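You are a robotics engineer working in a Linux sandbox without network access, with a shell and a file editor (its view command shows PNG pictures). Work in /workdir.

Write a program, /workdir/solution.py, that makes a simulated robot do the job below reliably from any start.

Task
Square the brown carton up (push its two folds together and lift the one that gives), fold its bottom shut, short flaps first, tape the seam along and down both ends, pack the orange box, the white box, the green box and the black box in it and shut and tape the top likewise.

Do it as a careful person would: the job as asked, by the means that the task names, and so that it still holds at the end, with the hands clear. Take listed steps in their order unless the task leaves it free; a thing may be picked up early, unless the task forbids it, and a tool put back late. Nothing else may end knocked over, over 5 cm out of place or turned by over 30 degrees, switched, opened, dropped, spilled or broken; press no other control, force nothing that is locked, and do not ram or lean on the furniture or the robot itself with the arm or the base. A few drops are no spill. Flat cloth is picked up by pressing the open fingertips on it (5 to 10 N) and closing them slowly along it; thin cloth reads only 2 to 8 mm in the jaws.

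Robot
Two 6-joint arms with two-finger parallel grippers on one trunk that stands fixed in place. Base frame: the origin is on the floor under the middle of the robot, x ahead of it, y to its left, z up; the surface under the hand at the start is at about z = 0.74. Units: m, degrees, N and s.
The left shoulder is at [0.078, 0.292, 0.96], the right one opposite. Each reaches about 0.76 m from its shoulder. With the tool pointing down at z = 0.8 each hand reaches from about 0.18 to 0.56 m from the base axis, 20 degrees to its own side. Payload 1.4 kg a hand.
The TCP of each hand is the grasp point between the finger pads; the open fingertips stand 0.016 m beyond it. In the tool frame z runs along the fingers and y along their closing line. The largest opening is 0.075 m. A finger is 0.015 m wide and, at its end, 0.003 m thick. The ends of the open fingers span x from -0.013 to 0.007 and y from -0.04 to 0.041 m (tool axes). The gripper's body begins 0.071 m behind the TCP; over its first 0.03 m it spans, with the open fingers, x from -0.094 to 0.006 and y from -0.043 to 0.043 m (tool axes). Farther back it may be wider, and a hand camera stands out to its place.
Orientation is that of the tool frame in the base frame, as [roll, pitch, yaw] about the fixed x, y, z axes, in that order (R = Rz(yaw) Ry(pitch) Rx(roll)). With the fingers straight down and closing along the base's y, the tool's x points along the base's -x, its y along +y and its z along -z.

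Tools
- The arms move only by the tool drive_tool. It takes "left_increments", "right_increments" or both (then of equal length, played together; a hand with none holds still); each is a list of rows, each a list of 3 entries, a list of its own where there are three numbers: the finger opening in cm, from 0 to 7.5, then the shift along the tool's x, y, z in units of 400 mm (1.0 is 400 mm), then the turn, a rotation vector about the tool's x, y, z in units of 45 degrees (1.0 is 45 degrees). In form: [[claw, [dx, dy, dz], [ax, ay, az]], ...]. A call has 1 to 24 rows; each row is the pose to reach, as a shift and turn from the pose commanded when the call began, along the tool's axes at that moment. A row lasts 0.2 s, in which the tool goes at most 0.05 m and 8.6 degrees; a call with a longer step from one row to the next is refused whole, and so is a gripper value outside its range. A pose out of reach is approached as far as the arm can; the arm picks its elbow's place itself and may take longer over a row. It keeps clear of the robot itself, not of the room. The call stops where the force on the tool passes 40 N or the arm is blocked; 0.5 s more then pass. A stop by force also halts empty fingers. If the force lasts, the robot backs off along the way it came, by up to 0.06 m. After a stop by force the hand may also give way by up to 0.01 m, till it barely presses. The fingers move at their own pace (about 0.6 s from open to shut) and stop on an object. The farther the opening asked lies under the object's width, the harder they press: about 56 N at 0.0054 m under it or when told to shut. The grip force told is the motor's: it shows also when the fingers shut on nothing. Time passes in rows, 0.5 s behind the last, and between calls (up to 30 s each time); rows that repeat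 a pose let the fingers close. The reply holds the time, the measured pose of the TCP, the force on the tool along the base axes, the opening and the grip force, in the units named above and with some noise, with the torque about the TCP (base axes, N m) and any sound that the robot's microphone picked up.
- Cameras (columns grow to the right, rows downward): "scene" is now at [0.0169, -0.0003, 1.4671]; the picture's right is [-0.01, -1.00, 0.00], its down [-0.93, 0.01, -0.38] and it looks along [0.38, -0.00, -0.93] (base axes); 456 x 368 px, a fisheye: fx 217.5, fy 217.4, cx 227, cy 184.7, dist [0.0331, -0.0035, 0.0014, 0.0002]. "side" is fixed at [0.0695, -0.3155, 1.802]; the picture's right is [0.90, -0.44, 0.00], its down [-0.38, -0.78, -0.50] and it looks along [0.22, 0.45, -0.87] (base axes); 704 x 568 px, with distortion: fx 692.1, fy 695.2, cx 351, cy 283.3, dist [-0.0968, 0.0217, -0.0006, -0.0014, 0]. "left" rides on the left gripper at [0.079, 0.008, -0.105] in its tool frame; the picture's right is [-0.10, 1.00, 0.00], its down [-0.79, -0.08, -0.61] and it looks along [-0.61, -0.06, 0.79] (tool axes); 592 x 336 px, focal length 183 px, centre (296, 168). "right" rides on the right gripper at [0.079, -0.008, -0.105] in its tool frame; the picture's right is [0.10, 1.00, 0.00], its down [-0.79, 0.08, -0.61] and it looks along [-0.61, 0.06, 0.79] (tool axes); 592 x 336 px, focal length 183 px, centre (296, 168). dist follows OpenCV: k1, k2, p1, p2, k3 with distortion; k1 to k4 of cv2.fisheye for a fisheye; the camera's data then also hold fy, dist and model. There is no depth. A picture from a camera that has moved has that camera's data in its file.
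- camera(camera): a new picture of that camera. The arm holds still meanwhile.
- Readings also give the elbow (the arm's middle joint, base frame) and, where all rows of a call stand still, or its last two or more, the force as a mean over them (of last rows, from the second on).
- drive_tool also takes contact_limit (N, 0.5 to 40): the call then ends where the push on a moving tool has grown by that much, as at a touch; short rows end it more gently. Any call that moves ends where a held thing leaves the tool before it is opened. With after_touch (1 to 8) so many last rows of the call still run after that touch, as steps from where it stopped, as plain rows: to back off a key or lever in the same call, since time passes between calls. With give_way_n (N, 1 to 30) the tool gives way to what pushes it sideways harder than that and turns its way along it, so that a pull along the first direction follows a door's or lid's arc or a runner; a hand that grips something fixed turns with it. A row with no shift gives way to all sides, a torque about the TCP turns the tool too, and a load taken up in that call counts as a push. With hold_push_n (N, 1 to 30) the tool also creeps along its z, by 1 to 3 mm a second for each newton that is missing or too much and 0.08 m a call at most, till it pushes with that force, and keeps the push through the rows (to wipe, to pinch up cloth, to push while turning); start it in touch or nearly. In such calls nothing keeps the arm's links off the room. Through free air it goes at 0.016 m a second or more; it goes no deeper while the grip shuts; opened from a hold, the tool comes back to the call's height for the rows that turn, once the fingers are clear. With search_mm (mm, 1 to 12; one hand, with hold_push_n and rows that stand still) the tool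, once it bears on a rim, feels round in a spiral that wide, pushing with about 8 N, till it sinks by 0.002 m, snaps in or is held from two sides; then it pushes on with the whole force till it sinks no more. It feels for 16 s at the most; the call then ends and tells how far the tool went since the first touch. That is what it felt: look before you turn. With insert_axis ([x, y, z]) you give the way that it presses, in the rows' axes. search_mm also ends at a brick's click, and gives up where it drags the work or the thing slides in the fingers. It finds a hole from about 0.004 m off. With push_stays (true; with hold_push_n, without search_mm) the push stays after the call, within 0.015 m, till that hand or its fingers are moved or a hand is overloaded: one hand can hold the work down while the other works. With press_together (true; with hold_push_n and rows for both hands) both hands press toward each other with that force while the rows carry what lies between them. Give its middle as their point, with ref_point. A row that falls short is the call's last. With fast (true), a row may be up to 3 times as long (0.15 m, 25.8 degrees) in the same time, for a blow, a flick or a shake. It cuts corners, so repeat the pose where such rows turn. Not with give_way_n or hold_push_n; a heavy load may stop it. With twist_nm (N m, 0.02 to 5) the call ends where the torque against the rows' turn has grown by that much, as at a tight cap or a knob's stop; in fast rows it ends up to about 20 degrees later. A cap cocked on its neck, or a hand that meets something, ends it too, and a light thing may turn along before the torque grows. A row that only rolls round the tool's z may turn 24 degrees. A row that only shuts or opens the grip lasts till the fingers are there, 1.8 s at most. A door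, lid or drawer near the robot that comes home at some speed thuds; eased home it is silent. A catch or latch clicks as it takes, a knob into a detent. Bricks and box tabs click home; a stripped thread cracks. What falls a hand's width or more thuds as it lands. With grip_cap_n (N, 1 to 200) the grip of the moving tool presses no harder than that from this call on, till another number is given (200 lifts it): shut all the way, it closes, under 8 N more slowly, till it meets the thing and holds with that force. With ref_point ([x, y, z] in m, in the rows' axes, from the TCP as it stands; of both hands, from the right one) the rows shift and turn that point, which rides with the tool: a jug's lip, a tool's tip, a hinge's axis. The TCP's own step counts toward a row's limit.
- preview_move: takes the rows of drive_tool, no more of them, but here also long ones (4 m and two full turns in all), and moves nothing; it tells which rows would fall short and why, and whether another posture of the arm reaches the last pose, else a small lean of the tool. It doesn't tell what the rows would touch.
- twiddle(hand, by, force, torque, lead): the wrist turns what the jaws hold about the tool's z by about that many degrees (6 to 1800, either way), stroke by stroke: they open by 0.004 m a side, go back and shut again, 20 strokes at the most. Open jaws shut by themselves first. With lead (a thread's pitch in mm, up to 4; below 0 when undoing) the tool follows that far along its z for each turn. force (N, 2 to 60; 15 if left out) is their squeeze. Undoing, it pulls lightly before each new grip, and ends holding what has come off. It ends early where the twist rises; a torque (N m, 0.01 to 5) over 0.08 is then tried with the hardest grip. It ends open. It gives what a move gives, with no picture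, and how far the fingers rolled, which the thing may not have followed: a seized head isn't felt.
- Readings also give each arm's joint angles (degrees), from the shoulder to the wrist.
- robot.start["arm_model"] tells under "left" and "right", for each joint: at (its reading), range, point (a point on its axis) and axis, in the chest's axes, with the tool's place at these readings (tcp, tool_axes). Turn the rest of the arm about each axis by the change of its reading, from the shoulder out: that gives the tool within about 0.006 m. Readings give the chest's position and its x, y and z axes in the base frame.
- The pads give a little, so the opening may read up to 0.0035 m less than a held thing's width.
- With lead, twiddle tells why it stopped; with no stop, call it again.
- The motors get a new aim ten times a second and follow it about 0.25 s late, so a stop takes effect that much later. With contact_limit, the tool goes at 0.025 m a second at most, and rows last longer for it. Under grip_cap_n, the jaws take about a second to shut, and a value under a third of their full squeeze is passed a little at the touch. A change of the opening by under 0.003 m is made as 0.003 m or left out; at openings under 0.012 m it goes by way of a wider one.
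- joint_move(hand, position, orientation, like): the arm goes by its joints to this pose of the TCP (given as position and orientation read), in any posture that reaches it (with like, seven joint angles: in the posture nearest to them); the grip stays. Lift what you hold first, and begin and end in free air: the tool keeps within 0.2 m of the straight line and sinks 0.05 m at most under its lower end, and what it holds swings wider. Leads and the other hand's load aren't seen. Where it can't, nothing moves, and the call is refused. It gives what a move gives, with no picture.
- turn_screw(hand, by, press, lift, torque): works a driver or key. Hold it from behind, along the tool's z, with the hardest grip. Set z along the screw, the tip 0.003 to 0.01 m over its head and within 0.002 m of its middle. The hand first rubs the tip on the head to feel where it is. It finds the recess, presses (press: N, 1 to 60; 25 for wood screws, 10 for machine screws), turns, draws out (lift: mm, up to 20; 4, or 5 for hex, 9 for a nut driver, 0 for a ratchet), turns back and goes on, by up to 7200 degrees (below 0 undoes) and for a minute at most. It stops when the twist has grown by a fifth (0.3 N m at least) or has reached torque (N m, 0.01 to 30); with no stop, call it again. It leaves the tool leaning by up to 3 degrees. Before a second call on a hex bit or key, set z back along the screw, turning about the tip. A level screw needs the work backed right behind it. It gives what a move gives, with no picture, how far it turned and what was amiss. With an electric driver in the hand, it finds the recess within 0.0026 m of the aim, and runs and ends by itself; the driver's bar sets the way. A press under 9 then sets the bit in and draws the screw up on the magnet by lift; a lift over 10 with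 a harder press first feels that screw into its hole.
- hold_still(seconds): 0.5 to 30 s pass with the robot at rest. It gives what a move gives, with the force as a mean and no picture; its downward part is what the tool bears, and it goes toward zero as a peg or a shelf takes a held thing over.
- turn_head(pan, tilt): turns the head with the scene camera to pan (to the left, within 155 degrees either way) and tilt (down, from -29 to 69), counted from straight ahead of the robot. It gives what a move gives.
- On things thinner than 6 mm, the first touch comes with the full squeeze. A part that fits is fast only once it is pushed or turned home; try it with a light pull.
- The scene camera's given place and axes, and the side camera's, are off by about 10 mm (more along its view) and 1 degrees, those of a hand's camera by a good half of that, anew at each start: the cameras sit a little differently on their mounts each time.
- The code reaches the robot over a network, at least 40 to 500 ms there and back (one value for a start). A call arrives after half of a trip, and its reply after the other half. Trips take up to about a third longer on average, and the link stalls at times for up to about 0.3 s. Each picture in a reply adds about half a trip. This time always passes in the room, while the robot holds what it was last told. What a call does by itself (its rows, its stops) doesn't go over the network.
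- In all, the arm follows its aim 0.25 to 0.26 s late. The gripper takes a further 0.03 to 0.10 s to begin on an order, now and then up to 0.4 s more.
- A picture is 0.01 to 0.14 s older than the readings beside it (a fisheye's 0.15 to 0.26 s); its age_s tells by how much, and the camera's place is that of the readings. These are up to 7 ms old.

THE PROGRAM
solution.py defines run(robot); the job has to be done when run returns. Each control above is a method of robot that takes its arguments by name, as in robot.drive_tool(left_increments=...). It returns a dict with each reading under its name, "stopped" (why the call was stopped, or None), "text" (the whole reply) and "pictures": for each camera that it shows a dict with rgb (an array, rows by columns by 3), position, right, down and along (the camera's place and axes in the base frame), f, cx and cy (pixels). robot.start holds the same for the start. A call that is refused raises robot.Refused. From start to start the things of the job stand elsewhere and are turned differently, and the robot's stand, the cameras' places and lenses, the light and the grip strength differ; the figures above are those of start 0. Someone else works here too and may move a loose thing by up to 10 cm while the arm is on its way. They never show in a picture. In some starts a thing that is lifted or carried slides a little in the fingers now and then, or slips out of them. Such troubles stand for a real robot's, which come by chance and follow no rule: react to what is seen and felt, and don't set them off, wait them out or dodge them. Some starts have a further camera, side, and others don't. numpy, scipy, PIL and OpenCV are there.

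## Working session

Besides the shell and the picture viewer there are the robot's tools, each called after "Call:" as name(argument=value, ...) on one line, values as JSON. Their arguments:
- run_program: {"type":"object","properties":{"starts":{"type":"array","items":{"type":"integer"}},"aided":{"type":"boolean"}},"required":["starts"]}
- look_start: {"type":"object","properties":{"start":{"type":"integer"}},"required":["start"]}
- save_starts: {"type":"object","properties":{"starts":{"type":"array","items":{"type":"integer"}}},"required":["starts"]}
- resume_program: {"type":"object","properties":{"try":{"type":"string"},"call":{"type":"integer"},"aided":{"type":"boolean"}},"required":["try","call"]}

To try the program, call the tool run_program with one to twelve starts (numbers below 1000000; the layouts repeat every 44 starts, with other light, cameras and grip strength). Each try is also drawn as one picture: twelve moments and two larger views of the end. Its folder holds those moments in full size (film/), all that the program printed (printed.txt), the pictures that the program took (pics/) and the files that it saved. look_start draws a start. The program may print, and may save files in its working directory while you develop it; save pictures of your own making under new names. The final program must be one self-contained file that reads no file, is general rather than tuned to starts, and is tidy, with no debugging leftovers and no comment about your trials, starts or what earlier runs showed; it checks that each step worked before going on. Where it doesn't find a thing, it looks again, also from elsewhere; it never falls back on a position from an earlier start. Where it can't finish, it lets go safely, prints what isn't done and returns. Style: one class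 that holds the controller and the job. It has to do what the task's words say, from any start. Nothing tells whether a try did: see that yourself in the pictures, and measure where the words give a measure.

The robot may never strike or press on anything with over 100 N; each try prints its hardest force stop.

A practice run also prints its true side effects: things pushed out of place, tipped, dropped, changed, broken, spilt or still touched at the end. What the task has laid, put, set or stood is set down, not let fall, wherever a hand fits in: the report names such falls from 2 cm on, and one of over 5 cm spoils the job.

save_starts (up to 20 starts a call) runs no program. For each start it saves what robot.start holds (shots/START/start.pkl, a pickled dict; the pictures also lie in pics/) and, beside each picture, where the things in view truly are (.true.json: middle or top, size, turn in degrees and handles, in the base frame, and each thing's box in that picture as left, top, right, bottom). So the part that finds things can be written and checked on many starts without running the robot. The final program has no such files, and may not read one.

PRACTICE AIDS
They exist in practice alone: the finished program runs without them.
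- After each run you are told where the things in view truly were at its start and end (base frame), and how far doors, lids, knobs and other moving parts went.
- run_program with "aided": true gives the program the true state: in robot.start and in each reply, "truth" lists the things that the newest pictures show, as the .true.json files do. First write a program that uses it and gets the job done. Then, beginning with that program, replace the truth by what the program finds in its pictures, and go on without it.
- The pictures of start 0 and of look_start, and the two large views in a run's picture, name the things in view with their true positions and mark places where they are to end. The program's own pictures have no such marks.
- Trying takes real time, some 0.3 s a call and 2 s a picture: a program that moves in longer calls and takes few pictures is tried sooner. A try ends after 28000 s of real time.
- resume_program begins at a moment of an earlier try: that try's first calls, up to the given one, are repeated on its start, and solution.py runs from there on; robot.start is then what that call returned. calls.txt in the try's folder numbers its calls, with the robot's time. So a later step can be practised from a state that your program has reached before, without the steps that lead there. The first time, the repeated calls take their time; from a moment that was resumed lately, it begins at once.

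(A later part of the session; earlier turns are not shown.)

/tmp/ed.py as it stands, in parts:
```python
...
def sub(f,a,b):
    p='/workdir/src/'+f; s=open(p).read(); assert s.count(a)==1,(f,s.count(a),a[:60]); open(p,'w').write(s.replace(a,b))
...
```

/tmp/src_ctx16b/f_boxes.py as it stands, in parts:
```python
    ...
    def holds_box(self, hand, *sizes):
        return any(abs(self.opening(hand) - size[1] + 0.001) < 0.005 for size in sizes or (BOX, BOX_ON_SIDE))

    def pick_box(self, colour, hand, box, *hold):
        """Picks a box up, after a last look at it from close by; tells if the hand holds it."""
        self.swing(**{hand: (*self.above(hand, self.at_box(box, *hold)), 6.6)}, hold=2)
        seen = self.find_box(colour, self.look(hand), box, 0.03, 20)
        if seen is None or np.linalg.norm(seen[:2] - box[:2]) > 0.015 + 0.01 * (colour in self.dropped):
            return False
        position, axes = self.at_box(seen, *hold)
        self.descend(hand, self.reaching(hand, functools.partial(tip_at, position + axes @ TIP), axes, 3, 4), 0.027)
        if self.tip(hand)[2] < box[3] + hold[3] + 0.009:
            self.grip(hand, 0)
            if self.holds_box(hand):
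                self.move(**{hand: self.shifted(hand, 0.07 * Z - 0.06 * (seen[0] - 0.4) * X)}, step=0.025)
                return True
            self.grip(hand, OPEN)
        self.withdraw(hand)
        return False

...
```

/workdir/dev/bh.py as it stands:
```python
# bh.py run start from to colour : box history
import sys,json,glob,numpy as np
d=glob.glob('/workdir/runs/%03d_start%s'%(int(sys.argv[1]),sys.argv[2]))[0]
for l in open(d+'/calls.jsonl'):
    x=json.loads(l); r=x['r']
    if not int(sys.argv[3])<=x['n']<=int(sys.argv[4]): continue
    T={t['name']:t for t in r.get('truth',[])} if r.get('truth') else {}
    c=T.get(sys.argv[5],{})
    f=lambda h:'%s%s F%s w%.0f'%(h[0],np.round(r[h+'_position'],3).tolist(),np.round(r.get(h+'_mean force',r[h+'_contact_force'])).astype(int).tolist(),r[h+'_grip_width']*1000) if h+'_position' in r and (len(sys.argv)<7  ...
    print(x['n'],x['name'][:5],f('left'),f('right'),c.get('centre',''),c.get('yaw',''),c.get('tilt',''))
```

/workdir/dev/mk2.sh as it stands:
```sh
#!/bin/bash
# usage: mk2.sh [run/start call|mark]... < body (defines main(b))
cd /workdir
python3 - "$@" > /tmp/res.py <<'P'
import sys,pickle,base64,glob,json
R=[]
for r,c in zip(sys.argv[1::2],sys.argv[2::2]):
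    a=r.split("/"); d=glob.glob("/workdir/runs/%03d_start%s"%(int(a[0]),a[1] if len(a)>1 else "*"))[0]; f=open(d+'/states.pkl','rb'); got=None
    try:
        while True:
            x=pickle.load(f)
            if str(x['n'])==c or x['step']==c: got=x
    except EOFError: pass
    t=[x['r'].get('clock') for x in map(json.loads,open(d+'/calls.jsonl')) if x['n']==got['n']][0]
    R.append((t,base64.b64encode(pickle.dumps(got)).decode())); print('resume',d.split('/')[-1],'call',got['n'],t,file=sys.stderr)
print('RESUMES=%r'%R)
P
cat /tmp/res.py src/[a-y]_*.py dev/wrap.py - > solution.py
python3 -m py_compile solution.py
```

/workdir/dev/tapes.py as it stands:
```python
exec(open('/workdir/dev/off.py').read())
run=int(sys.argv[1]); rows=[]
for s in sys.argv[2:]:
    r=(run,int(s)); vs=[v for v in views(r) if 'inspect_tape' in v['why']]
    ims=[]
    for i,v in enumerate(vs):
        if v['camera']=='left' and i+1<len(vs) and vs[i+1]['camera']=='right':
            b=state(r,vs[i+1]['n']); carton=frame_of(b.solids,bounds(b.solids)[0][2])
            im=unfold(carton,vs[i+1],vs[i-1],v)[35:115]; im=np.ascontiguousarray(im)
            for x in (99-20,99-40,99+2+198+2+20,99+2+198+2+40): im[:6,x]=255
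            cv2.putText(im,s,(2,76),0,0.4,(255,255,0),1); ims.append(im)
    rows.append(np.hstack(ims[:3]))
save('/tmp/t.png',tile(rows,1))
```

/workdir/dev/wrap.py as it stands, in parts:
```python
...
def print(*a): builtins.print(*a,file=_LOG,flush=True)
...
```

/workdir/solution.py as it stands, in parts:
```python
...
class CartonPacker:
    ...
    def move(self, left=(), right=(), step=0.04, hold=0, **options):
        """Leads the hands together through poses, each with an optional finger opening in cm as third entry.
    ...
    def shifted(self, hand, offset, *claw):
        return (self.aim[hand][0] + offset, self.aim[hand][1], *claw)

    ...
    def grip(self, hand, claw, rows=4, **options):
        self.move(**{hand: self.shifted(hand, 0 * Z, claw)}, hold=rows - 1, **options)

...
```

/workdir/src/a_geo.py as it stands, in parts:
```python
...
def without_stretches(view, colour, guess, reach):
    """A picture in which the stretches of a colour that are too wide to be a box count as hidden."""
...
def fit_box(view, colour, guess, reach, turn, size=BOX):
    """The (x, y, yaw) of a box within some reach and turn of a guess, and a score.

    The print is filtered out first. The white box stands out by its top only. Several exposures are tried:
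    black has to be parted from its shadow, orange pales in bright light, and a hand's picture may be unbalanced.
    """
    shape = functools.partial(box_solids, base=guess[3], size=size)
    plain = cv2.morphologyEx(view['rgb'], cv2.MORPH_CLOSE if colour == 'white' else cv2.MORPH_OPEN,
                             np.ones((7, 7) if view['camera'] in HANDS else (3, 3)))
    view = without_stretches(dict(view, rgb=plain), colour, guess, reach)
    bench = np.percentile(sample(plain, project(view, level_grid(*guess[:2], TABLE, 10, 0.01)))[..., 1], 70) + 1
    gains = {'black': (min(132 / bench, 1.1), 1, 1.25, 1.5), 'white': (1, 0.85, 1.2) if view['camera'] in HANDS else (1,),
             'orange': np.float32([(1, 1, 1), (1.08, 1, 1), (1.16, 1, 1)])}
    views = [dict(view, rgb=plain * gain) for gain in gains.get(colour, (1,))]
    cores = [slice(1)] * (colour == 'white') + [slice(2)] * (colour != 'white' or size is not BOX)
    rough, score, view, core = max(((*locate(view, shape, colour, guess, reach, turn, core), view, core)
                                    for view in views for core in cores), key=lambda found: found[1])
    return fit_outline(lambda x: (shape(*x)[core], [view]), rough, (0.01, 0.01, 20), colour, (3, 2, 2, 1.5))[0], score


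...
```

```bash
cd /workdir; cat > /tmp/e.py <<'E'
exec(open('/workdir/dev/ed.py').read())
sub('a_geo.py',"""    view = without_stretches(dict(view, rgb=plain), colour, guess, reach)
""","""    if view['camera'] not in HANDS:
        view = without_stretches(dict(view, rgb=plain), colour, guess, reach)
""")
E
python3 /tmp/e.py; python3 dev/percept3.py black 081 086 090; python3 dev/percept.py black,white,orange,green
```

```text
black scene 32 true score pct [0.76 0.76 0.77 0.89] false [0.24 0.47 0.52 0.56]
    086_start96:469 0.90 0.56 [   0.25   -0.39 -100.43] yawerr -2 [-2. -1.]
    086_start102:550 0.91 0.52 [  0.25  -0.51 267.42] yawerr -1 [ 2. -3.]
    090_start1048:488 0.81 0.40 [  0.44  -0.19 107.78] yawerr -1 [2. 2.]
   yaw err [1. 2. 3.] pos [ 3.7  6.8 11. ]
black hand 92 true score pct [0.54 0.7  0.75 0.91] false [0. 0. 0. 0.]
    090_start1048:490 0.54 0.00 [  0.37  -0.38 180.27] yawerr 1 [1. 1.]
    090_start1011:475 0.67 0.00 [  0.38  -0.46 180.58] yawerr 1 [ 2. -0.]
    090_start1029:520 0.69 0.00 [  0.38  -0.46 180.69] yawerr 2 [-0.  1.]
   yaw err [0. 1. 2.] pos [2.6 5.5 8.5]
black 36 true score pct [0.53 0.53 0.59 0.68] false [0.31 0.52 0.52 0.53]
    1020 0.53 0.52 [  0.25   0.06 -87.14] yawerr 8 [1.01 1.01 1.02]
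    29 0.56 0.49 [  0.24   0.02 -90.48] yawerr 16 [0.89 0.89 0.87]
    35 0.60 0.52 [ 0.33 -0.36 46.  ] yawerr -2 [1.   1.03 1.  ]
    1031 0.53 0.44 [ 0.27 -0.1  91.75] yawerr -3 [1.07 1.01 0.96]
    3 0.61 0.52 [ 0.25  0.18 91.92] yawerr 8 [0.95 0.94 0.95]
   yaw err [ 2.  8. 16.]
white 71 true score pct [0.67 0.7  0.79 0.87] false [0.5  0.57 0.6  0.63]
    19 0.70 0.63 [ 0.77  0.21 63.38] yawerr -1 [1.03 1.01 1.01]
    1031 0.67 0.59 [ 0.77  0.22 65.1 ] yawerr 0 [1.07 1.01 0.96]
    1034 0.72 0.61 [ 0.8  -0.12 86.86] yawerr 2 [0.94 0.94 0.9 ]
    42 0.76 0.58 [ 0.69 -0.05 86.2 ] yawerr 2 [0.85 0.84 0.88]
    1049 0.70 0.50 [ 0.7  -0.15 82.51] yawerr 0 [0.93 0.97 0.98]
   yaw err [1. 2. 4.]
orange 54 true score pct [0.58 0.63 0.67 0.71] false [0.24 0.31 0.42 0.44]
    37 0.67 0.43 [  0.56   0.19 -56.09] yawerr 1 [1.07 1.08 1.14]
    1017 0.58 0.34 [  0.74  -0.05 100.25] yawerr 12 [0.76 0.8  0.83]
    1021 0.71 0.44 [ 0.79 -0.06 65.05] yawerr -1 [1.   1.02 1.05]
    1049 0.77 0.42 [  0.57   0.18 -38.43] yawerr 1 [0.93 0.97 0.98]
    1014 0.78 0.39 [  0.51  -0.1  -43.77] yawerr 0 [0.97 0.98 1.  ]
   yaw err [ 2.  4. 12.]
green 69 true score pct [0.69 0.74 0.75 0.79] false [0.24 0.26 0.37 0.46]
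    17 0.73 0.37 [ 0.51  0.09 15.52] yawerr -4 [1.18 1.15 1.14]
    1017 0.83 0.46 [ 0.57 -0.17 -2.15] yawerr -2 [0.76 0.8  0.83]
    8 0.69 0.25 [  0.43   0.19 -14.  ] yawerr -1 [1.03 1.   1.02]
    1014 0.87 0.40 [  0.57   0.09 -15.96] yawerr 0 [0.97 0.98 1.  ]
    1023 0.74 0.25 [ 0.47 -0.19 26.  ] yawerr -3 [1.09 1.14 1.19]
   yaw err [2. 4. 8.]
```

```bash
cd /workdir; python3 dev/tapes.py 90 1044 1007 1011 1010 1028 1021 1022 1024 1029 1030 1048 2>&1 | tail -12 | cut -c1-200; sed -n '36,56p' runs/090_start1044/log.txt | cut -c1-200 | head -5; grep -a -B3 -A6 "#48 STOPPED" runs/090_start1044/log.txt | cut -c1-300
```

```text
#252 long l[ 0.382 -0.021  0.895] F[-1.  2. 15.] r[ 0.401 -0.055  0.9  ] F[ 3. -3.  8.] backB=91 backT=2 frontB=91 frontT=4 leftB=102 right wall=87 rightB=101 [0.367, 0.024, 0.851] -155.0 90
== MARK bottom call 256 t=544
   shift [0.373 0.38  6.   ] -> [   0.41     0.314 -105.   ] cost 1.11 hold [0] 13
   gunfit [0.373 0.377 5.462] [86 86]
   carton [ 0.388 -0.037 24.957  0.047] 0.93 {'upper': (52, 95, 52, 95)}
== MARK calibrated call 35 t=75
   carton [  0.264   0.091 -22.157  -0.093] 0.97 
== MARK stock call 39 t=75
#48 STOPPED stopped in row 1 (right hand): the force on the tool passed its limit at 40 N (the readings are from after the
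   pick orange right [0.    0.    0.    0.014] 0.0464 True
   pick green right [36.     0.    -0.007  0.014] 0.0464 True
   pick black left [ 8.     0.    -0.002  0.014] 0.0464 True
   pick black right [0.    0.    0.    0.014] 0.0464 True
   pick white left [16.     0.    -0.003  0.014] 0.0464 True
   pick white right [0.    0.    0.    0.014] 0.0464 True
```

View /tmp/t.png

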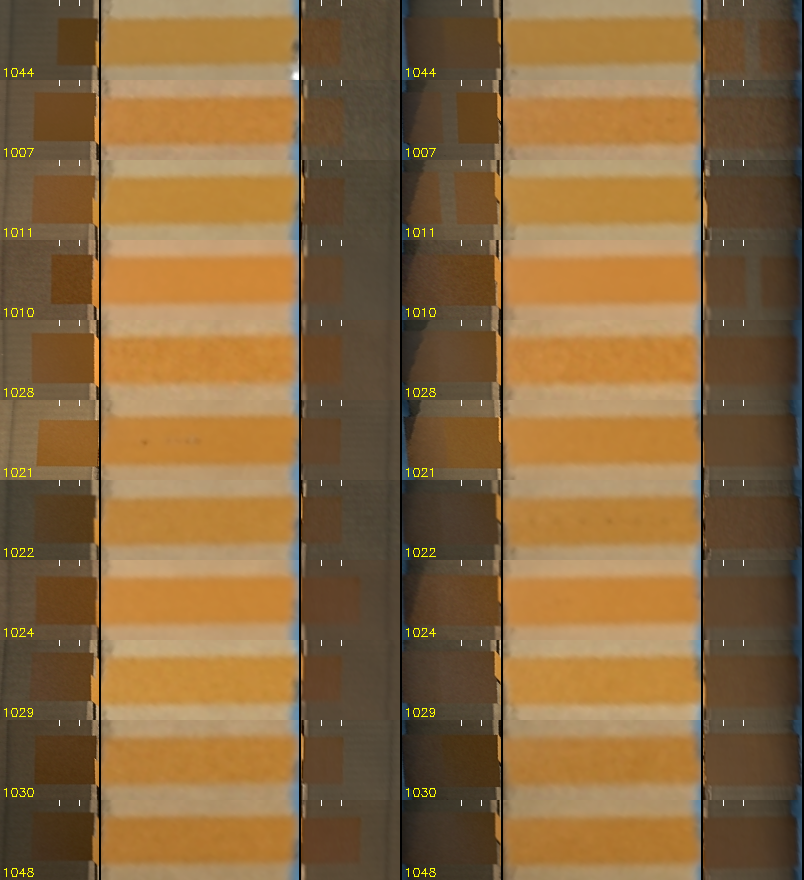

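```bash
cd /workdir; python3 dev/bh.py 90 1044 39 56 "orange box" r | cut -c1-200; python3 - <<'E'
import json
for l in open('/workdir/runs/090_start1044/calls.jsonl'):
    c=json.loads(l)
    if c.get('n') in (46,47,48,49): print(str(c)[:1500]); print()
E
```

```text
39 camer   [0.384, -0.066, 0.757] -131.0 0
40 camer   [0.384, -0.066, 0.757] -131.0 0
41 drive  r[0.377, -0.064, 0.895] F[-2, -1, 0] w66 [0.384, -0.066, 0.757] -131.0 0
42 camer   [0.384, -0.066, 0.757] -131.0 0
43 drive  r[0.378, -0.068, 0.829] F[0, 0, 1] w66 [0.384, -0.066, 0.757] -131.0 0
44 drive  r[0.382, -0.067, 0.802] F[-1, 0, 1] w66 [0.384, -0.066, 0.757] -131.0 0
45 drive  r[0.38, -0.069, 0.797] F[2, 1, 0] w66 [0.384, -0.066, 0.757] -131.0 0
46 drive  r[0.38, -0.07, 0.798] F[3, 2, -1] w66 [0.384, -0.066, 0.757] -131.0 0
47 drive  r[0.38, -0.068, 0.775] F[0, 0, 1] w66 [0.384, -0.066, 0.757] -131.0 0
48 drive  r[0.38, -0.068, 0.776] F[0, 0, 2] w46 [0.384, -0.065, 0.757] -131.0 1
49 drive  r[0.38, -0.068, 0.775] F[2, 1, 9] w46 [0.384, -0.065, 0.757] -131.0 1
50 drive  r[0.38, -0.068, 0.774] F[1, 0, 13] w46 [0.384, -0.065, 0.757] -131.0 1
51 drive  r[0.379, -0.068, 0.773] F[2, 1, 22] w46 [0.383, -0.065, 0.757] -131.0 1
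52 drive  r[0.376, -0.066, 0.764] F[0, 1, 7] w75 [0.372, -0.057, 0.769] -131.0 47
53 drive  r[0.376, -0.067, 0.781] F[3, 2, 0] w75 [0.387, -0.071, 0.757] -131.0 0
54 drive  r[0.377, -0.071, 0.808] F[1, 1, 0] w75 [0.387, -0.071, 0.757] -131.0 0
55 drive  r[0.376, -0.074, 0.843] F[1, 0, 0] w75 [0.387, -0.071, 0.757] -131.0 0
56 drive  r[0.377, -0.074, 0.89] F[0, 0, -1] w75 [0.387, -0.071, 0.757] -131.0 0
{'n': 46, 'name': 'drive_tool', 'r': {'stopped': None, 'clock': 97.0, 'left_position': [0.1636, 0.5198, 1.0147], 'left_orientation': [-179.9, 15.4, -115.7], 'left_contact_force': [1.1, 0.1, 1.1], 'left_wrist_torque': [0.02, -0.03, -0.02], 'left_grip_width': 0.0749, 'left_gripper_force': 0.1, 'left_joint angles': [-64.8, -10.4, 0.0, 105.4, 69.6, 89.8, -0.5], 'left_elbow': [0.0479, 0.275, 1.2202], 'right_position': [0.3805, -0.0695, 0.7978], 'right_orientation': [-179.9, -1.0, -134.6], 'right_contact_force': [2.8, 1.9, -1.4], 'right_wrist_torque': [0.02, 0.04, -0.04], 'right_grip_width': 0.0661, 'right_gripper_force': 0.2, 'right_joint angles': [36.8, 46.8, 0.0, 81.2, 53.0, 90.2, -8.7], 'right_elbow': [0.2301, -0.1731, 1.141], "right joints allow a turn about the tool's z of": [130.0, -110.0], 'chest position': [0.0001, -0.0, 0.96], 'chest axes': [[1.0, 0.0, 0.0], [0.0, 1.0, 0.0], [0.0, 0.0, 1.0]], 'head pan, tilt': [0.1, 65.1], 'truth': [{'name': 'brown carton', 'centre': [0.293, 0.15, 0.742], 'size': [0.19, 0.091, 0.004], 'yaw': -112.0, 'tilt': 0, 'foot_top_z': [0.74, 0.743]}, {'name': 'orange box', 'centre': [0.384, -0.066, 0.757], 'size': [0.072, 0.048, 0.034], 'yaw': -131.0, 'tilt': 0, 'foot_top_z': [0.74, 0.774]}, {'name': 'brown carton inside', 'top': [0.256, 0.165, 0.808], 'size': [0.178, 0.118], 'yaw': -112.0}, {'name': 'white box', 'centre': [0.491, -0.007, 0.757],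 'size': [0.072, 0.048, 0.034], 'yaw': -65.0, 'tilt': 0, 'foot_top_z': [0.74, 0.774]}, {'name': 'green bo

{'n': 47, 'name': 'drive_tool', 'r': {'stopped': None, 'clock': 98.9, 'left_position': [0.1636, 0.5198, 1.0147], 'left_orientation': [-179.9, 15.4, -115.7], 'left_contact_force': [-0.1, -0.6, 0.2], 'left_wrist_torque': [0.0, -0.05, -0.02], 'left_grip_width': 0.0749, 'left_gripper_force': 0.1, 'left_joint angles': [-64.8, -10.4, 0.0, 105.4, 69.6, 89.8, -0.5], 'left_elbow': [0.0479, 0.275, 1.2202], 'right_position': [0.3801, -0.0683, 0.7747], 'right_orientation': [-180.0, -1.0, -134.6], 'right_contact_force': [-0.3, -0.5, 1.4], 'right_wrist_torque': [-0.03, 0.01, 0.0], 'right_grip_width': 0.0661, 'right_gripper_force': 0.0, 'right_joint angles': [36.9, 49.2, 0.0, 82.5, 49.3, 90.1, -8.6], 'right_elbow': [0.2362, -0.168, 1.1329], "right joints allow a turn about the tool's z of": [130.0, -110.0], 'chest position': [0.0001, -0.0, 0.96], 'chest axes': [[1.0, 0.0, 0.0], [0.0, 1.0, 0.0], [0.0, 0.0, 1.0]], 'head pan, tilt': [0.1, 65.1], 'truth': [{'name': 'brown carton', 'centre': [0.293, 0.15, 0.742], 'size': [0.19, 0.091, 0.004], 'yaw': -112.0, 'tilt': 0, 'foot_top_z': [0.74, 0.743]}, {'name': 'orange box', 'centre': [0.384, -0.066, 0.757], 'size': [0.072, 0.048, 0.034], 'yaw': -131.0, 'tilt': 0, 'foot_top_z': [0.74, 0.774]}, {'name': 'brown carton inside', 'top': [0.256, 0.165, 0.808], 'size': [0.178, 0.118], 'yaw': -112.0}, {'name': 'white box', 'centre': [0.491, -0.007, 0.757], 'size': [0.072, 0.048, 0.034], 'yaw': -65.0, 'tilt': 0, 'foot_top_z': [0.74, 0.774]}, {'name': 'green b

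{'n': 48, 'name': 'drive_tool', 'r': {'stopped': 'stopped in row 1 (right hand): the force on the tool passed its limit at 40 N (the readings are from after the stop); the commanded pose is now the measured one', 'clock': 100.1, 'left_position': [0.1637, 0.5198, 1.0146], 'left_orientation': [-179.9, 15.4, -115.7], 'left_contact_force': [0.8, 0.4, -0.6], 'left_mean force': [0.03, 0.01, 0.28], 'left_wrist_torque': [-0.01, 0.01, -0.05], 'left_grip_width': 0.0749, 'left_gripper_force': 0.0, 'left_joint angles': [-64.8, -10.4, 0.0, 105.4, 69.6, 89.7, -0.5], 'left_elbow': [0.0479, 0.275, 1.2202], 'right_position': [0.3803, -0.068, 0.7761], 'right_orientation': [179.9, -0.8, -134.5], 'right_contact_force': [0.3, -0.3, 3.1], 'right_mean force': [-0.3, -0.12, 2.45], 'right_wrist_torque': [0.16, -0.07, 0.02], 'right_grip_width': 0.0464, 'right_gripper_force': 50.6, 'right_joint angles': [36.9, 49.0, 0.0, 82.5, 49.3, 90.1, -8.6], 'right_elbow': [0.235, -0.168, 1.133], "right joints allow a turn about the tool's z of": [130.0, -110.0], 'chest position': [0.0001, -0.0, 0.96], 'chest axes': [[1.0, 0.0, 0.0001], [0.0, 1.0, 0.0], [-0.0001, 0.0, 1.0]], 'head pan, tilt': [0.1, 65.1], 'stops so far': '1, the hardest at 40 N', 'stopped in row 1 (right hand)': 'the force on the tool passed its limit at 40 N (the readings are from after the stop); the commanded pose is now the measured one', 'truth': [{'name': 'brown carton', 'centre': [0.293, 0.15, 0.742], 'size': [0.19, 0.091, 0.004], 'yaw': -11

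{'n': 49, 'name': 'drive_tool', 'r': {'stopped': None, 'clock': 101.5, 'left_position': [0.1637, 0.5198, 1.0146], 'left_orientation': [-179.9, 15.4, -115.7], 'left_contact_force': [0.6, 0.5, -0.4], 'left_mean force': [0.17, -0.09, 0.04], 'left_wrist_torque': [0.04, -0.01, 0.02], 'left_grip_width': 0.0749, 'left_gripper_force': 0.0, 'left_joint angles': [-64.8, -10.4, 0.0, 105.4, 69.6, 89.7, -0.5], 'left_elbow': [0.0479, 0.275, 1.2202], 'right_position': [0.3805, -0.0684, 0.7751], 'right_orientation': [179.9, -0.9, -134.6], 'right_contact_force': [2.7, 0.7, 10.3], 'right_mean force': [1.68, 1.03, 9.39], 'right_wrist_torque': [0.31, 0.04, -0.04], 'right_grip_width': 0.0464, 'right_gripper_force': 50.2, 'right_joint angles': [36.8, 49.1, 0.0, 82.6, 49.2, 90.0, -8.6], 'right_elbow': [0.236, -0.168, 1.1329], "right joints allow a turn about the tool's z of": [130.0, -110.0], 'chest position': [-0.0, -0.0, 0.96], 'chest axes': [[1.0, 0.0, 0.0001], [0.0, 1.0, 0.0], [-0.0001, 0.0, 1.0]], 'head pan, tilt': [0.1, 65.1], 'stops so far': '1, the hardest at 40 N', 'truth': [{'name': 'brown carton', 'centre': [0.293, 0.15, 0.742], 'size': [0.19, 0.091, 0.004], 'yaw': -112.0, 'tilt': 0, 'foot_top_z': [0.74, 0.743]}, {'name': 'orange box', 'centre': [0.384, -0.065, 0.757], 'size': [0.072, 0.048, 0.034], 'yaw': -131.0, 'tilt': 1, 'foot_top_z': [0.74, 0.775]}, {'name': 'brown carton inside', 'top': [0.256, 0.165, 0.808], 'size': [0.178, 0.118], 'yaw': -112.0}, {'name': 'white box', 'centre': [
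```

```bash
cd /workdir; cat src/b_core.py
```

```text
class CartonPacker:
    """The controller and the job."""

    HEAD_TILT = 65
    LEAST_BEND = 32  # A straighter elbow makes the joints' friction read as a large force.
    PARKED = vec(-65, -10, 105, 70, 90, 0)
    REST_POSTURE = vec(0, 20, 100, 60, 90, 0)
    FINGER_ENDS = vec((0.004, -0.04, 0.015), (0.004, 0.04, 0.015))

    def __init__(self, robot):
        self.robot = robot
        self.reading = robot.start
        self.arm_errors = {hand: np.zeros(11) for hand in HANDS}
        self.mount_errors = {camera: np.zeros(6) for camera in (*HANDS, 'scene')}
        self.command = {hand: self.read_pose(hand) for hand in HANDS}
        self.aim = dict(self.command)
        self.claw = {hand: OPEN for hand in HANDS}
        self.burden = {hand: None for hand in HANDS}
        self.heard = ''
        self.boxes, self.dropped, self.row, self.fixtures = {}, set(), [], []
        self.placard = self.gap = FAR_AWAY
        self.flat = self.spot = self.shape = self.solids = self.skew = self.floor = None
        self.gun_shape = self.gun_place = self.gun_home = self.gun_hold = self.steer = self.press = self.taped = None

    # ---- Readings and motion. Poses are true ones: the arms' errors are taken out on the way. ----

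    def read_pose(self, hand):
        return (np.array(self.reading[hand + '_position'], float),
                Rotation.from_euler('xyz', self.reading[hand + '_orientation'], degrees=True).as_matrix())

    def read_joints(self, hand):
        return inverse(hand, *self.read_pose(hand))[0]

    def true_pose(self, hand, q):
        return arm_with_errors(hand, q, self.arm_errors[hand])

    def pose(self, hand):
        return self.true_pose(hand, self.read_joints(hand))

    def tip(self, hand):
        position, axes = self.pose(hand)
        return position + axes @ TIP

    def force(self, hand):
        return np.array(self.reading.get(hand + '_mean force', self.reading[hand + '_contact_force']), float)

    def opening(self, hand):
        return self.reading[hand + '_grip_width']

    def joints_for(self, hand, pose):
        """The joint readings at a pose, and the margin to the end of the arm's reach (negative beyond it)."""
        errors = self.arm_errors[hand]
        plumb = rot(X, errors[9]) @ rot(Y, errors[10])
        q, reach = inverse(hand, (pose[0] - errors[6:9] - arm_base(hand)) @ plumb + arm_base(hand), plumb.T @ pose[1])
        q = q - errors[:6]
        return q, min(reach / 2 - 1, *(q - RANGES[:, 0]), *(RANGES[:, 1] - q))

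    def margin(self, hand, pose):
        return self.joints_for(hand, pose)[1]

    def reaching(self, hand, pose_for, axes, margin=6, most=48):
        """The pose_for(axes) whose axes are tilted away from the arm's base as little as its reach allows."""
        pivot = np.cross(unit((pose_for(axes)[0] - arm_base(hand)) * (1, 1, 0)), Z)
        poses = []
        for tilt in range(0, most + 1, 2):
            poses.append(pose_for(rot(pivot, tilt) @ axes))
            if self.margin(hand, poses[-1]) >= margin:
                break
        return max(poses, key=lambda pose: self.margin(hand, pose))

    def yielding(self, hand, q, force, point):
        """How far the joints yield while the tool exerts a force at one of its points."""
        def place(q):
            return placed(point, *self.true_pose(hand, q))
        return YIELD * [(place(q + 0.01 * e) - place(q)) @ force / np.radians(0.01) for e in np.eye(6)]

    def pushing(self, hand, pose, force, point=TIP):
        """The aim that leaves the soft arm at a pose while it exerts a force."""
        q = self.joints_for(hand, (pose[0] + FLEX * force, pose[1]))[0]
        return self.true_pose(hand, q + self.yielding(hand, q, force, point))

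    def poke(self, hand, point, axes, force=0 * Z, place=tip_at):
        """The aim for shut fingers that press with their tips at a point."""
        return (*self.reaching(hand, lambda axes: self.pushing(hand, place(point, axes), force), axes), 0)

    def joint_aim(self, hand, pose):
        """The joint angles to command for a pose, with the sag under what the hand carries made up for."""
        q = self.joints_for(hand, pose)[0]
        return q if self.burden[hand] is None else q + self.yielding(hand, q, *self.burden[hand])

    def move(self, left=(), right=(), step=0.04, hold=0, **options):
        """Leads the hands together through poses, each with an optional finger opening in cm as third entry.

        A row covers at most step metres; hold repeats the last row.
        """
        ways = {hand: way if isinstance(way, list) else [way] for hand, way in zip(HANDS, (left, right)) if way}
        rows = {hand: [] for hand in ways}
        for i in range(max(map(len, ways.values()))):
            goals = {hand: way[min(i, len(way) - 1)] for hand, way in ways.items()}
            turns = {hand: turn_between(self.aim[hand][1], goals[hand][1]) for hand in ways}
            count = int(max(max(np.linalg.norm(goals[hand][0] - self.aim[hand][0]) / step,
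                                np.linalg.norm(turns[hand]) / 7.5) for hand in ways) - 1e-3) + 1
            for hand, (position, axes, *claw) in goals.items():
                start, start_axes = self.aim[hand]
                self.claw[hand] = claw[0] if claw else self.claw[hand]
                for share in np.arange(1, count + 1) / count:
                    pose = start + (position - start) * share, start_axes @ turned(turns[hand] * share)
                    rows[hand].append((self.joint_aim(hand, pose), self.claw[hand]))
                self.aim[hand] = position, axes
        self.play({hand: rows[hand] + rows[hand][-1:] * hold for hand in rows}, **options)

    def follow(self, stages, **options):
        """Moves through stages, each of which holds a pose for every hand that takes part."""
        self.move(**{hand: [stage[hand] for stage in stages] for hand in stages[0]}, **options)

    def swing(self, left=None, right=None, hold=0):
        """Takes the hands through free air to poses, with the joints turning evenly and no dip on the way."""
        rows = {}
        for hand, goal in zip(HANDS, (left, right)):
            if goal:
                start, end = inverse(hand, *self.command[hand])[0], self.joint_aim(hand, goal)
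                floor = min(self.underside(hand, start), self.underside(hand, end))
                self.aim[hand], self.claw[hand] = goal[:2], goal[2] if len(goal) > 2 else self.claw[hand]
                rows[hand] = []
                for share in [*(0.5 - 0.5 * np.cos(np.linspace(0, np.pi, 8)[1:]))] + [1] * hold:
                    q = start + (end - start) * share
                    while self.underside(hand, q) < floor - 0.003:
                        q[1] -= 0.5
                    rows[hand].append((q, self.claw[hand]))
        self.play(rows)

    def underside(self, hand, q):
        return placed(np.concatenate(hand_solids(0.075)), *self.true_pose(hand, q))[:, 2].min()

    def play(self, rows, **options):
        """Drives rows of (joint readings, finger opening), with rows put in between where a step is too long."""
        here = {hand: inverse(hand, *self.command[hand])[0] for hand in rows}
        poses = {hand: [] for hand in rows}
        for row in zip(*rows.values()):
            goals = {hand: np.clip(q, RANGES[:, 0] + 1, RANGES[:, 1] - 1) for hand, (q, _) in zip(rows, row)}
            for count in itertools.count(1):
                parts = {hand: [forward(hand, q) for q in np.linspace(here[hand], goals[hand], count + 1)]
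                         for hand in rows}
                if all(np.linalg.norm(b[0] - a[0]) < 0.048 and np.linalg.norm(turn_between(a[1], b[1])) < 8.4
                       and np.abs(goals[hand] - here[hand]).max() < 11 * count
                       for hand, part in parts.items() for a, b in zip(part, part[1:])):
                    break
            for hand, (_, claw) in zip(rows, row):
                poses[hand] += [(*pose, claw) for pose in parts[hand][1:]]
            here = goals
        for first in range(0, max(map(len, poses.values())), 24):
            increments = {}
            for hand in rows:
                origin, axes = self.command[hand]
                increments[hand + '_increments'] = [
                    [float(claw), list((position - origin) @ axes / 0.4), list(turn_between(axes, goal) / 45)]
                    for position, goal, claw in poses[hand][first:first + 24]]
                self.command[hand] = poses[hand][first:first + 24][-1][:2]
            self.reading = self.robot.drive_tool(**increments, **options)
            self.heard += str(self.reading.get('heard', ''))
            trouble = self.reading['stopped'] or next((key for key in self.reading if 'out of reach' in key), None)
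            if trouble:
                self.command.update({hand: self.read_pose(hand) for hand in rows})
                self.aim.update({hand: self.pose(hand) for hand in rows})
                raise Stopped(trouble)

    def settle(self, left=None, right=None, tolerance=0.0012, tries=3):
        """Brings the hands to poses in free air, making up for what the joints' friction leaves short."""
        goals = {hand: goal for hand, goal in zip(HANDS, (left, right)) if goal}
        self.move(hold=1, **goals)
        for _ in range(tries):
            rows = {}
            for hand, goal in goals.items():
                if np.linalg.norm(self.pose(hand)[0] - goal[0]) > tolerance:
                    short = self.joints_for(hand, goal)[0] - self.read_joints(hand)
                    rows[hand] = [(inverse(hand, *self.command[hand])[0] + 0.8 * short, self.claw[hand])] * 2
            if rows:
                self.play(rows)

    def shifted(self, hand, offset, *claw):
        return (self.aim[hand][0] + offset, self.aim[hand][1], *claw)

    def lower(self, hand, depth, force=4, step=0.003):
        """Lowers a hand step by step until something bears it; tells if that happened within a depth."""
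        self.move(hold=2, **{hand: self.shifted(hand, -step * Z)})
        free = self.force(hand)[2]
        for _ in range(round(depth / step) - 1):
            self.move(hold=2, **{hand: self.shifted(hand, -step * Z)})
            if self.force(hand)[2] > free + force:
                return True
        return False

    def bear_down(self, hand, aim_for, force):
        """Finds the rise at which aim_for(rise) has a hand press down with some force."""
        rise = 0
        for _ in range(4):
            self.move(hold=2, **{hand: aim_for(rise)})
            excess = self.force(hand)[2] - force
            if abs(excess) < 3:
                break
            rise += excess / 3500
        return rise

    def grip(self, hand, claw, rows=4, **options):
        self.move(**{hand: self.shifted(hand, 0 * Z, claw)}, hold=rows - 1, **options)

    def wait(self, seconds):
        self.reading = self.robot.hold_still(seconds=seconds)

    def park(self, *hands):
        """Swings hands out to the sides, where they hide nothing from the head."""
        self.swing(**{hand: self.true_pose(hand, self.PARKED) for hand in hands})

    def back_off(self, *hands):
        """Draws hands out of whatever they are at, up and a little apart, in short moves that may each be stopped."""
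        for rise in (0, 0.03, 0.04, 0.05, 0.13):
            for hand in hands:
                position, axes = self.pose(hand)
                position = position + np.clip(1 - position[2], 0, rise) * Z + 0.15 * rise * SIDE[hand] * Y
                position -= 0.02 * axes[:, 2] * (rise == 0)
                pose = self.reaching(hand, lambda axes: tip_at(position + self.pose(hand)[1] @ TIP, axes), axes, 3, 16)
                self.aim[hand] = pose
                with contextlib.suppress(Stopped):
                    self.play({hand: [(np.clip(self.joint_aim(hand, pose), *(RANGES.T + [[3], [-3]])), self.claw[hand])]})
        for hand in hands:
            self.realign(hand)

    def realign(self, hand):
        """Commands the pose that the rows count from outright, since a pose out of reach leaves it uncertain."""
        position, axes = self.command[hand]
        with contextlib.suppress(self.robot.Refused):
            self.reading = self.robot.joint_move(hand=hand, position=list(position), like=self.reading[hand + '_joint angles'],
                                                 orientation=list(Rotation.from_matrix(axes).as_euler('xyz', degrees=True)))

    # ---- Pictures ----

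    def robot_solids(self, camera):
        """The parts of the robot that can hide something from a camera."""
        solids = [block((0.1, y, 0.86), (0.16, y + 0.1, 0.9)) for y in np.arange(-0.4, 0.35, 0.1)]
        for hand in HANDS:
            parts = [placed(solid, *self.pose(hand)) for solid in hand_solids(self.opening(hand))]
            joints = [block(point - size, point + size)
                      for point, size in zip(links(hand, self.read_joints(hand))[0], (0.038, 0.038, 0.046, 0.04))]
            solids += parts[:3] if hand == camera else parts + [np.r_[a, b] for a, b in zip(joints, joints[1:])]
        return solids

    def corrected(self, view, arm_errors, mount_errors):
        """A view with its camera moved from where it was reported to where the errors put it."""
        position, axes = view['reported']
        if view['camera'] in HANDS:
            read, read_axes = forward(view['camera'], view['joints'])
            true, true_axes = arm_with_errors(view['camera'], view['joints'], arm_errors)
            position, axes = true + true_axes @ read_axes.T @ (position - read), true_axes @ read_axes.T @ axes
        return dict(view, position=position + axes @ mount_errors[:3], axes=axes @ turned(mount_errors[3:]))

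    def look(self, camera):
        """A new picture, with its camera's true pose and the mask of what the robot doesn't hide."""
        view = dict(self.robot.camera(camera=camera)['pictures'][camera], camera=camera)
        axes = Rotation.from_matrix(np.c_[view['right'], view['down'], view['along']]).as_matrix()
        view.update(rgb=balanced(view['rgb']), reported=(np.array(view['position'], float), axes),
                    joints=self.read_joints(camera) if camera in HANDS else None, barred=[self.placard])
        view = self.corrected(view, self.arm_errors.get(camera), self.mount_errors[camera])
        view['clear'] = unhidden(view, self.robot_solids(camera))
        return view

    def viewpoints(self):
        """Pictures of the bench from one place after another, for as long as more are asked for."""
        yield self.look('scene')
        for pan in (-20, 20):
            self.robot.turn_head(pan=pan, tilt=58)
            view = self.look('scene')
            self.robot.turn_head(pan=0, tilt=self.HEAD_TILT)
            yield view
        for hand in HANDS:
            if self.burden[hand] is None:
                self.swing(hold=2, **{hand: (vec(0.32, 0.2 * SIDE[hand], 1.01), facing(hand, 0, 16, -25 * SIDE[hand]), OPEN)})
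                view = self.look(hand)
                self.park(hand)
                yield view

    def seek(self, name, find):
        """What find(view) makes of the first picture in which it finds its thing."""
        for view in self.viewpoints():
            if (found := find(view)) is not None:
                return found
        raise Failure(f'the {name} was not found')

    def seek_carton(self, name, shapes, *searches):
        """The (x, y, yaw) of the carton, which has one of some shapes; a search is a (guess, reach, turn)."""
        def find(view):
            for where in searches:
                fits = [(*fit_carton(view, shape, *where), shape) for shape in shapes]
                place, score, shape = max(fits, key=lambda fit: fit[1])
                if score > 0.55:
                    return place, shape
            return None
        place, self.shape = self.seek(name, find)
        self.solids, self.skew = self.shape(*place), place[3]
        return place[:3]

    def confirm_carton(self):
        """Looks, with the hands about to touch it, whether the carton is still where it was found."""
        view, centre = self.look('scene'), np.concatenate(self.solids).mean(0)

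        def moved(x):
            return [placed(solid - centre, centre + (*x[:2], 0), rot(Z, x[2])) for solid in self.solids], [view]
        shift, [(points, matched)] = fit_outline(moved, np.zeros(3), (0.01, 0.01, 4), 'brown', (8, 4, 2))
        if matched < 0.4 * points or np.any(np.abs(shift) > (0.007, 0.007, 5)):
            raise Failure('the carton is not where it was')
```

```bash
cd /workdir; cat > /tmp/e.py <<'E'
exec(open('/workdir/dev/ed.py').read())
sub('f_boxes.py',"""            self.grip(hand, 0)
            if self.holds_box(hand):
                self.move(**{hand: self.shifted(hand, 0.07""","""            with contextlib.suppress(Stopped):
                self.grip(hand, 0)
            if self.holds_box(hand):
                self.move(**{hand: self.shifted(hand, 0.07""")
E
python3 /tmp/e.py; cp -r src /tmp/src_ctx17a; dev/mk2.sh < /dev/null; python3 -c "
import ast;ast.parse(open('/workdir/solution.py').read())"; python3 -c "
print([next(s for s in range(200+k*0,400) if s%44==k) for k in (13,15,21,23,26,27,30,31,34,35,40,41)])"
```

```text
[233, 235, 241, 243, 202, 203, 206, 207, 210, 211, 216, 217]
```

Call:
run_program(starts=[233,235,241,243,202,203,206,207,210,211,216,217], aided=true)

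```text
start 233: the program ran to its end; ended at 389 s after 272 calls; force stops 0; side effects: none; picture: runs/091_start233/film.png
truly, at the start (base frame, m): orange box middle [0.604, -0.107, 0.757], turned 68.0 degrees; brown carton inside top [0.288, 0.127, 0.808], turned -122.0 degrees; white box middle [0.488, 0.014, 0.757], turned -40.0 degrees; green box middle [0.418, -0.096, 0.757], turned 78.0 degrees; black box middle [0.541, 0.121, 0.757], turned -60.0 degrees; brown carton back top flap middle [0.32, -0.046, 0.75], turned to 0.0 degrees (shut 90.0, open 0.0); brown carton left wall middle [0.338, 0.131, 0.748], turned to 2.0 degrees (shut 90.0, open 0.0); brown carton left bottom flap middle [0.275, 0.171, 0.748], turned to 0.0 degrees (shut 90.0, open 0.0); brown carton front bottom flap middle [0.255, 0.148, 0.742], turned to 0.0 degrees (shut 90.0, open 0.0); brown carton back wall middle [0.253, -0.004, 0.75], turned to 178.0 degrees (shut 90.0, open 0.0); brown carton left top flap middle [0.401, 0.091, 0.748], turned to 0.0 degrees (shut 90.0, open 0.0); brown carton front top flap middle [0.389, 0.064, 0.742], turned to 0.0 degrees (shut 90.0, open 0.0); red tape gun middle [0.435, 0.371, 0.769], turned -1.0 degrees; brown carton back bottom flap middle [0.186, 0.038, 0.75], turned to 0.0 degrees (shut 90.0, open 0.0); blue case middle [0.5, -0.272, 0.761], turned -90.0 degrees; white guide roller middle [0.355, 0.535, 0.762], turned -90.0 degrees
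truly, at the end (base frame, m): brown carton middle [0.322, 0.106, 0.742], turned -122.0 degrees; orange box middle [0.32, -0.384, 0.757], turned 0.0 degrees; brown carton inside top [0.288, 0.127, 0.808], turned -122.0 degrees; white box middle [0.326, -0.307, 0.757], turned 180.0 degrees; green box middle [0.323, -0.464, 0.757], turned 0.0 degrees; black box middle [0.322, -0.543, 0.757], turned -1.0 degrees; roll hub middle [0.24, 0.555, 0.756], turned -90.0 degrees; white guide roller middle [0.355, 0.535, 0.762], turned -90.0 degrees; clamp disc middle [0.25, 0.695, 0.747], turned -90.0 degrees; black guide roller middle [0.42, 0.535, 0.762], turned -90.0 degrees; red tape gun middle [0.435, 0.371, 0.769], turned -1.0 degrees; red end cap middle [0.49, 0.535, 0.747], turned 90.0 degrees; guard film roll middle [0.24, 0.835, 0.755], turned -90.0 degrees; brown carton left bottom flap middle [0.275, 0.171, 0.748], turned to 0.0 degrees (shut 90.0, open 0.0)
truly, parts that move: brown carton back top flap turns from 90 (shut) to 0 (open) degrees: 0 at the start, 0 to 0.1 on the way, 0.1 at the end; brown carton left wall turns from 90 (shut) to 0 (open) degrees: 2 at the start, 2 to 2 on the way, 2 at the end; brown carton left bottom flap turns from 90 (shut) to 0 (open) degrees: 0 at the start, 0 to 0 on the way, 0 at the end; brown carton front bottom flap turns from 90 (shut) to 0 (open) degrees: 0 at the start, 0 to 0 on the way, 0 at the end; brown carton back wall turns from 90 (shut) to 0 (open) degrees: 178 at the start, 178 to 178 on the way, 178 at the end; brown carton left top flap turns from 90 (shut) to 0 (open) degrees: 0 at the start, 0 to 0 on the way, 0 at the end; brown carton front top flap turns from 90 (shut) to 0 (open) degrees: 0 at the start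, 0 to 0.2 on the way, 0.2 at the end; brown carton back bottom flap turns from 90 (shut) to 0 (open) degrees: 0 at the start, 0 to 0 on the way, 0 at the end

start 235: the program ran to its end; ended at 1113 s after 659 calls; force stops 0; side effects: none; picture: runs/091_start235/film.png
truly, at the start (base frame, m): brown carton middle [0.376, 0.026, 0.742], turned -71.0 degrees; orange box middle [0.669, -0.148, 0.757], turned -52.0 degrees; brown carton inside top [0.338, 0.013, 0.808], turned -71.0 degrees; white box middle [0.615, -0.025, 0.757], turned -32.0 degrees; green box middle [0.677, 0.092, 0.757], turned 106.0 degrees; black box middle [0.597, 0.12, 0.757], turned -81.0 degrees; red tape gun middle [0.47, 0.283, 0.769], turned 9.0 degrees; brown carton left wall middle [0.366, 0.054, 0.748], turned to 2.0 degrees (shut 90.0, open 0.0); brown carton left top flap middle [0.437, 0.078, 0.748], turned to 0.0 degrees (shut 90.0, open 0.0); brown carton left bottom flap middle [0.295, 0.03, 0.748], turned to 0.0 degrees (shut 90.0, open 0.0); brown carton front top flap middle [0.45, 0.051, 0.742], turned to 0.0 degrees (shut 90.0, open 0.0); brown carton front bottom flap middle [0.301, 0.001, 0.742], turned to 0.0 degrees (shut 90.0, open 0.0); white guide roller middle [0.455, 0.435, 0.762], turned -90.0 degrees; roll hub middle [0.34, 0.455, 0.756], turned -90.0 degrees; black guide roller middle [0.52, 0.435, 0.762], turned -90.0 degrees; brown carton back wall middle [0.418, -0.097, 0.75], turned to 178.0 degrees (shut 90.0, open 0.0)
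truly, at the end (base frame, m): brown carton middle [0.352, -0.018, 0.787], turned 17.0 degrees; orange box middle [0.318, -0.11, 0.764], turned 109.0 degrees; brown carton inside top [0.371, -0.082, 0.748], turned 17.0 degrees; white box middle [0.382, -0.087, 0.76], turned 107.0 degrees; green box middle [0.309, -0.111, 0.798], turned -71.0 degrees; black box middle [0.371, -0.088, 0.794], turned 106.0 degrees; roll hub middle [0.34, 0.455, 0.756], turned -90.0 degrees; clamp disc middle [0.35, 0.595, 0.747], turned -90.0 degrees; guard film roll middle [0.34, 0.735, 0.755], turned -90.0 degrees; white guide roller middle [0.455, 0.435, 0.762], turned -90.0 degrees; black guide roller middle [0.52, 0.435, 0.762], turned -90.0 degrees
truly, parts that move: brown carton left wall turns from 90 (shut) to 0 (open) degrees: 2 at the start, 2 to 135 on the way, 87.6 at the end; brown carton left top flap turns from 90 (shut) to 0 (open) degrees: 0 at the start, 0 to 104.4 on the way, 89.8 at the end; brown carton left bottom flap turns from 90 (shut) to 0 (open) degrees: 0 at the start, 0 to 167.3 on the way, 89.7 at the end; brown carton front top flap turns from 90 (shut) to 0 (open) degrees: 0 at the start, -1 to 90.9 on the way, 90.2 at the end; brown carton front bottom flap turns from 90 (shut) to 0 (open) degrees: 0 at the start, -1.5 to 90.6 on the way, 90 at the end; brown carton back wall turns from 90 (shut) to 0 (open) degrees: 178 at the start, 45 to 178 on the way, 92.4 at the end; brown carton back top flap turns from 90 (shut) to 0 (open) degrees: 0 at the start, 0 to 90.4 on the way, 90.1 at the end; brown carton back bottom flap turns from 90 (shut) to 0 (open) degrees: 0 at the start, -22.8 to 90.6 on the way, 90 at the end

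start 241: the program ran to its end; ended at 1055 s after 637 calls; force stops 0; side effects: none; picture: runs/091_start241/film.png
truly, at the start (base frame, m): orange box middle [0.591, -0.101, 0.757], turned -114.0 degrees; brown carton inside top [0.365, 0.135, 0.808], turned -90.0 degrees; white box middle [0.496, -0.157, 0.757], turned -87.0 degrees; green box middle [0.646, 0.035, 0.757], turned 109.0 degrees; black box middle [0.62, 0.172, 0.757], turned -144.0 degrees; brown carton back bottom flap middle [0.326, 0.005, 0.75], turned to 0.0 degrees (shut 90.0, open 0.0); brown carton back wall middle [0.405, 0.005, 0.75], turned to 178.0 degrees (shut 90.0, open 0.0); brown carton left bottom flap middle [0.33, 0.165, 0.748], turned to 0.0 degrees (shut 90.0, open 0.0); brown carton front bottom flap middle [0.326, 0.135, 0.742], turned to 0.0 degrees (shut 90.0, open 0.0); brown carton back top flap middle [0.484, 0.005, 0.75], turned to 0.0 degrees (shut 90.0, open 0.0); brown carton left wall middle [0.405, 0.165, 0.748], turned to 2.0 degrees (shut 90.0, open 0.0); brown carton left top flap middle [0.48, 0.165, 0.748], turned to 0.0 degrees (shut 90.0, open 0.0); brown carton front top flap middle [0.484, 0.135, 0.742], turned to 0.0 degrees (shut 90.0, open 0.0); red tape gun middle [0.459, 0.329, 0.769], turned 10.0 degrees; blue case middle [0.6, -0.322, 0.761], turned -90.0 degrees; roll hub middle [0.34, 0.505, 0.756], turned -90.0 degrees
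truly, at the end (base frame, m): brown carton middle [0.363, 0.015, 0.787], turned 26.0 degrees; orange box middle [0.344, -0.082, 0.764], turned -65.0 degrees; brown carton inside top [0.392, -0.045, 0.748], turned 26.0 degrees; white box middle [0.405, -0.051, 0.762], turned 115.0 degrees; green box middle [0.339, -0.089, 0.798], turned -62.0 degrees; black box middle [0.394, -0.054, 0.796], turned -65.0 degrees; roll hub middle [0.34, 0.505, 0.756], turned -90.0 degrees; clamp disc middle [0.35, 0.645, 0.747], turned -90.0 degrees; white guide roller middle [0.455, 0.485, 0.762], turned -90.0 degrees; guard film roll middle [0.34, 0.785, 0.755], turned -90.0 degrees
truly, parts that move: brown carton back bottom flap turns from 90 (shut) to 0 (open) degrees: 0 at the start, -29.5 to 90.5 on the way, 90 at the end; brown carton back wall turns from 90 (shut) to 0 (open) degrees: 178 at the start, 45 to 178 on the way, 93 at the end; brown carton left bottom flap turns from 90 (shut) to 0 (open) degrees: 0 at the start, 0 to 166.4 on the way, 89.7 at the end; brown carton front bottom flap turns from 90 (shut) to 0 (open) degrees: 0 at the start, -1.2 to 90.6 on the way, 90 at the end; brown carton back top flap turns from 90 (shut) to 0 (open) degrees: 0 at the start, -0.4 to 90.4 on the way, 89.4 at the end; brown carton left wall turns from 90 (shut) to 0 (open) degrees: 2 at the start, 2 to 135 on the way, 87 at the end; brown carton left top flap turns from 90 (shut) to 0 (open) degrees: 0 at the start, 0 to 104.3 on the way, 89.8 at the end; brown carton front top flap turns from 90 (shut) to 0 (open) degrees: 0 at the start, -1.2 to 90.8 on the way, 90.1 at the end

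start 243: the program ran to its end; ended at 1334 s after 708 calls; force stops 0; side effects: none; picture: runs/091_start243/film.png
truly, at the start (base frame, m): brown carton middle [0.365, -0.002, 0.742], turned -100.0 degrees; orange box middle [0.537, -0.167, 0.757], turned -18.0 degrees; brown carton inside top [0.326, 0.005, 0.808], turned -100.0 degrees; white box middle [0.574, -0.073, 0.757], turned -83.0 degrees; green box middle [0.578, 0.022, 0.757], turned -80.0 degrees; black box middle [0.519, 0.127, 0.757], turned -120.0 degrees; brown carton back wall middle [0.342, -0.13, 0.75], turned to 178.0 degrees (shut 90.0, open 0.0); brown carton back bottom flap middle [0.265, -0.116, 0.75], turned to 0.0 degrees (shut 90.0, open 0.0); brown carton back top flap middle [0.42, -0.144, 0.75], turned to 0.0 degrees (shut 90.0, open 0.0); red tape gun middle [0.419, 0.287, 0.769], turned 9.0 degrees; brown carton left wall middle [0.371, 0.027, 0.748], turned to 2.0 degrees (shut 90.0, open 0.0); brown carton left bottom flap middle [0.297, 0.04, 0.748], turned to 0.0 degrees (shut 90.0, open 0.0); brown carton front bottom flap middle [0.288, 0.012, 0.742], turned to 0.0 degrees (shut 90.0, open 0.0); brown carton left top flap middle [0.444, 0.014, 0.748], turned to 0.0 degrees (shut 90.0, open 0.0); brown carton front top flap middle [0.443, -0.016, 0.742], turned to 0.0 degrees (shut 90.0, open 0.0); white guide roller middle [0.405, 0.435, 0.762], turned -90.0 degrees
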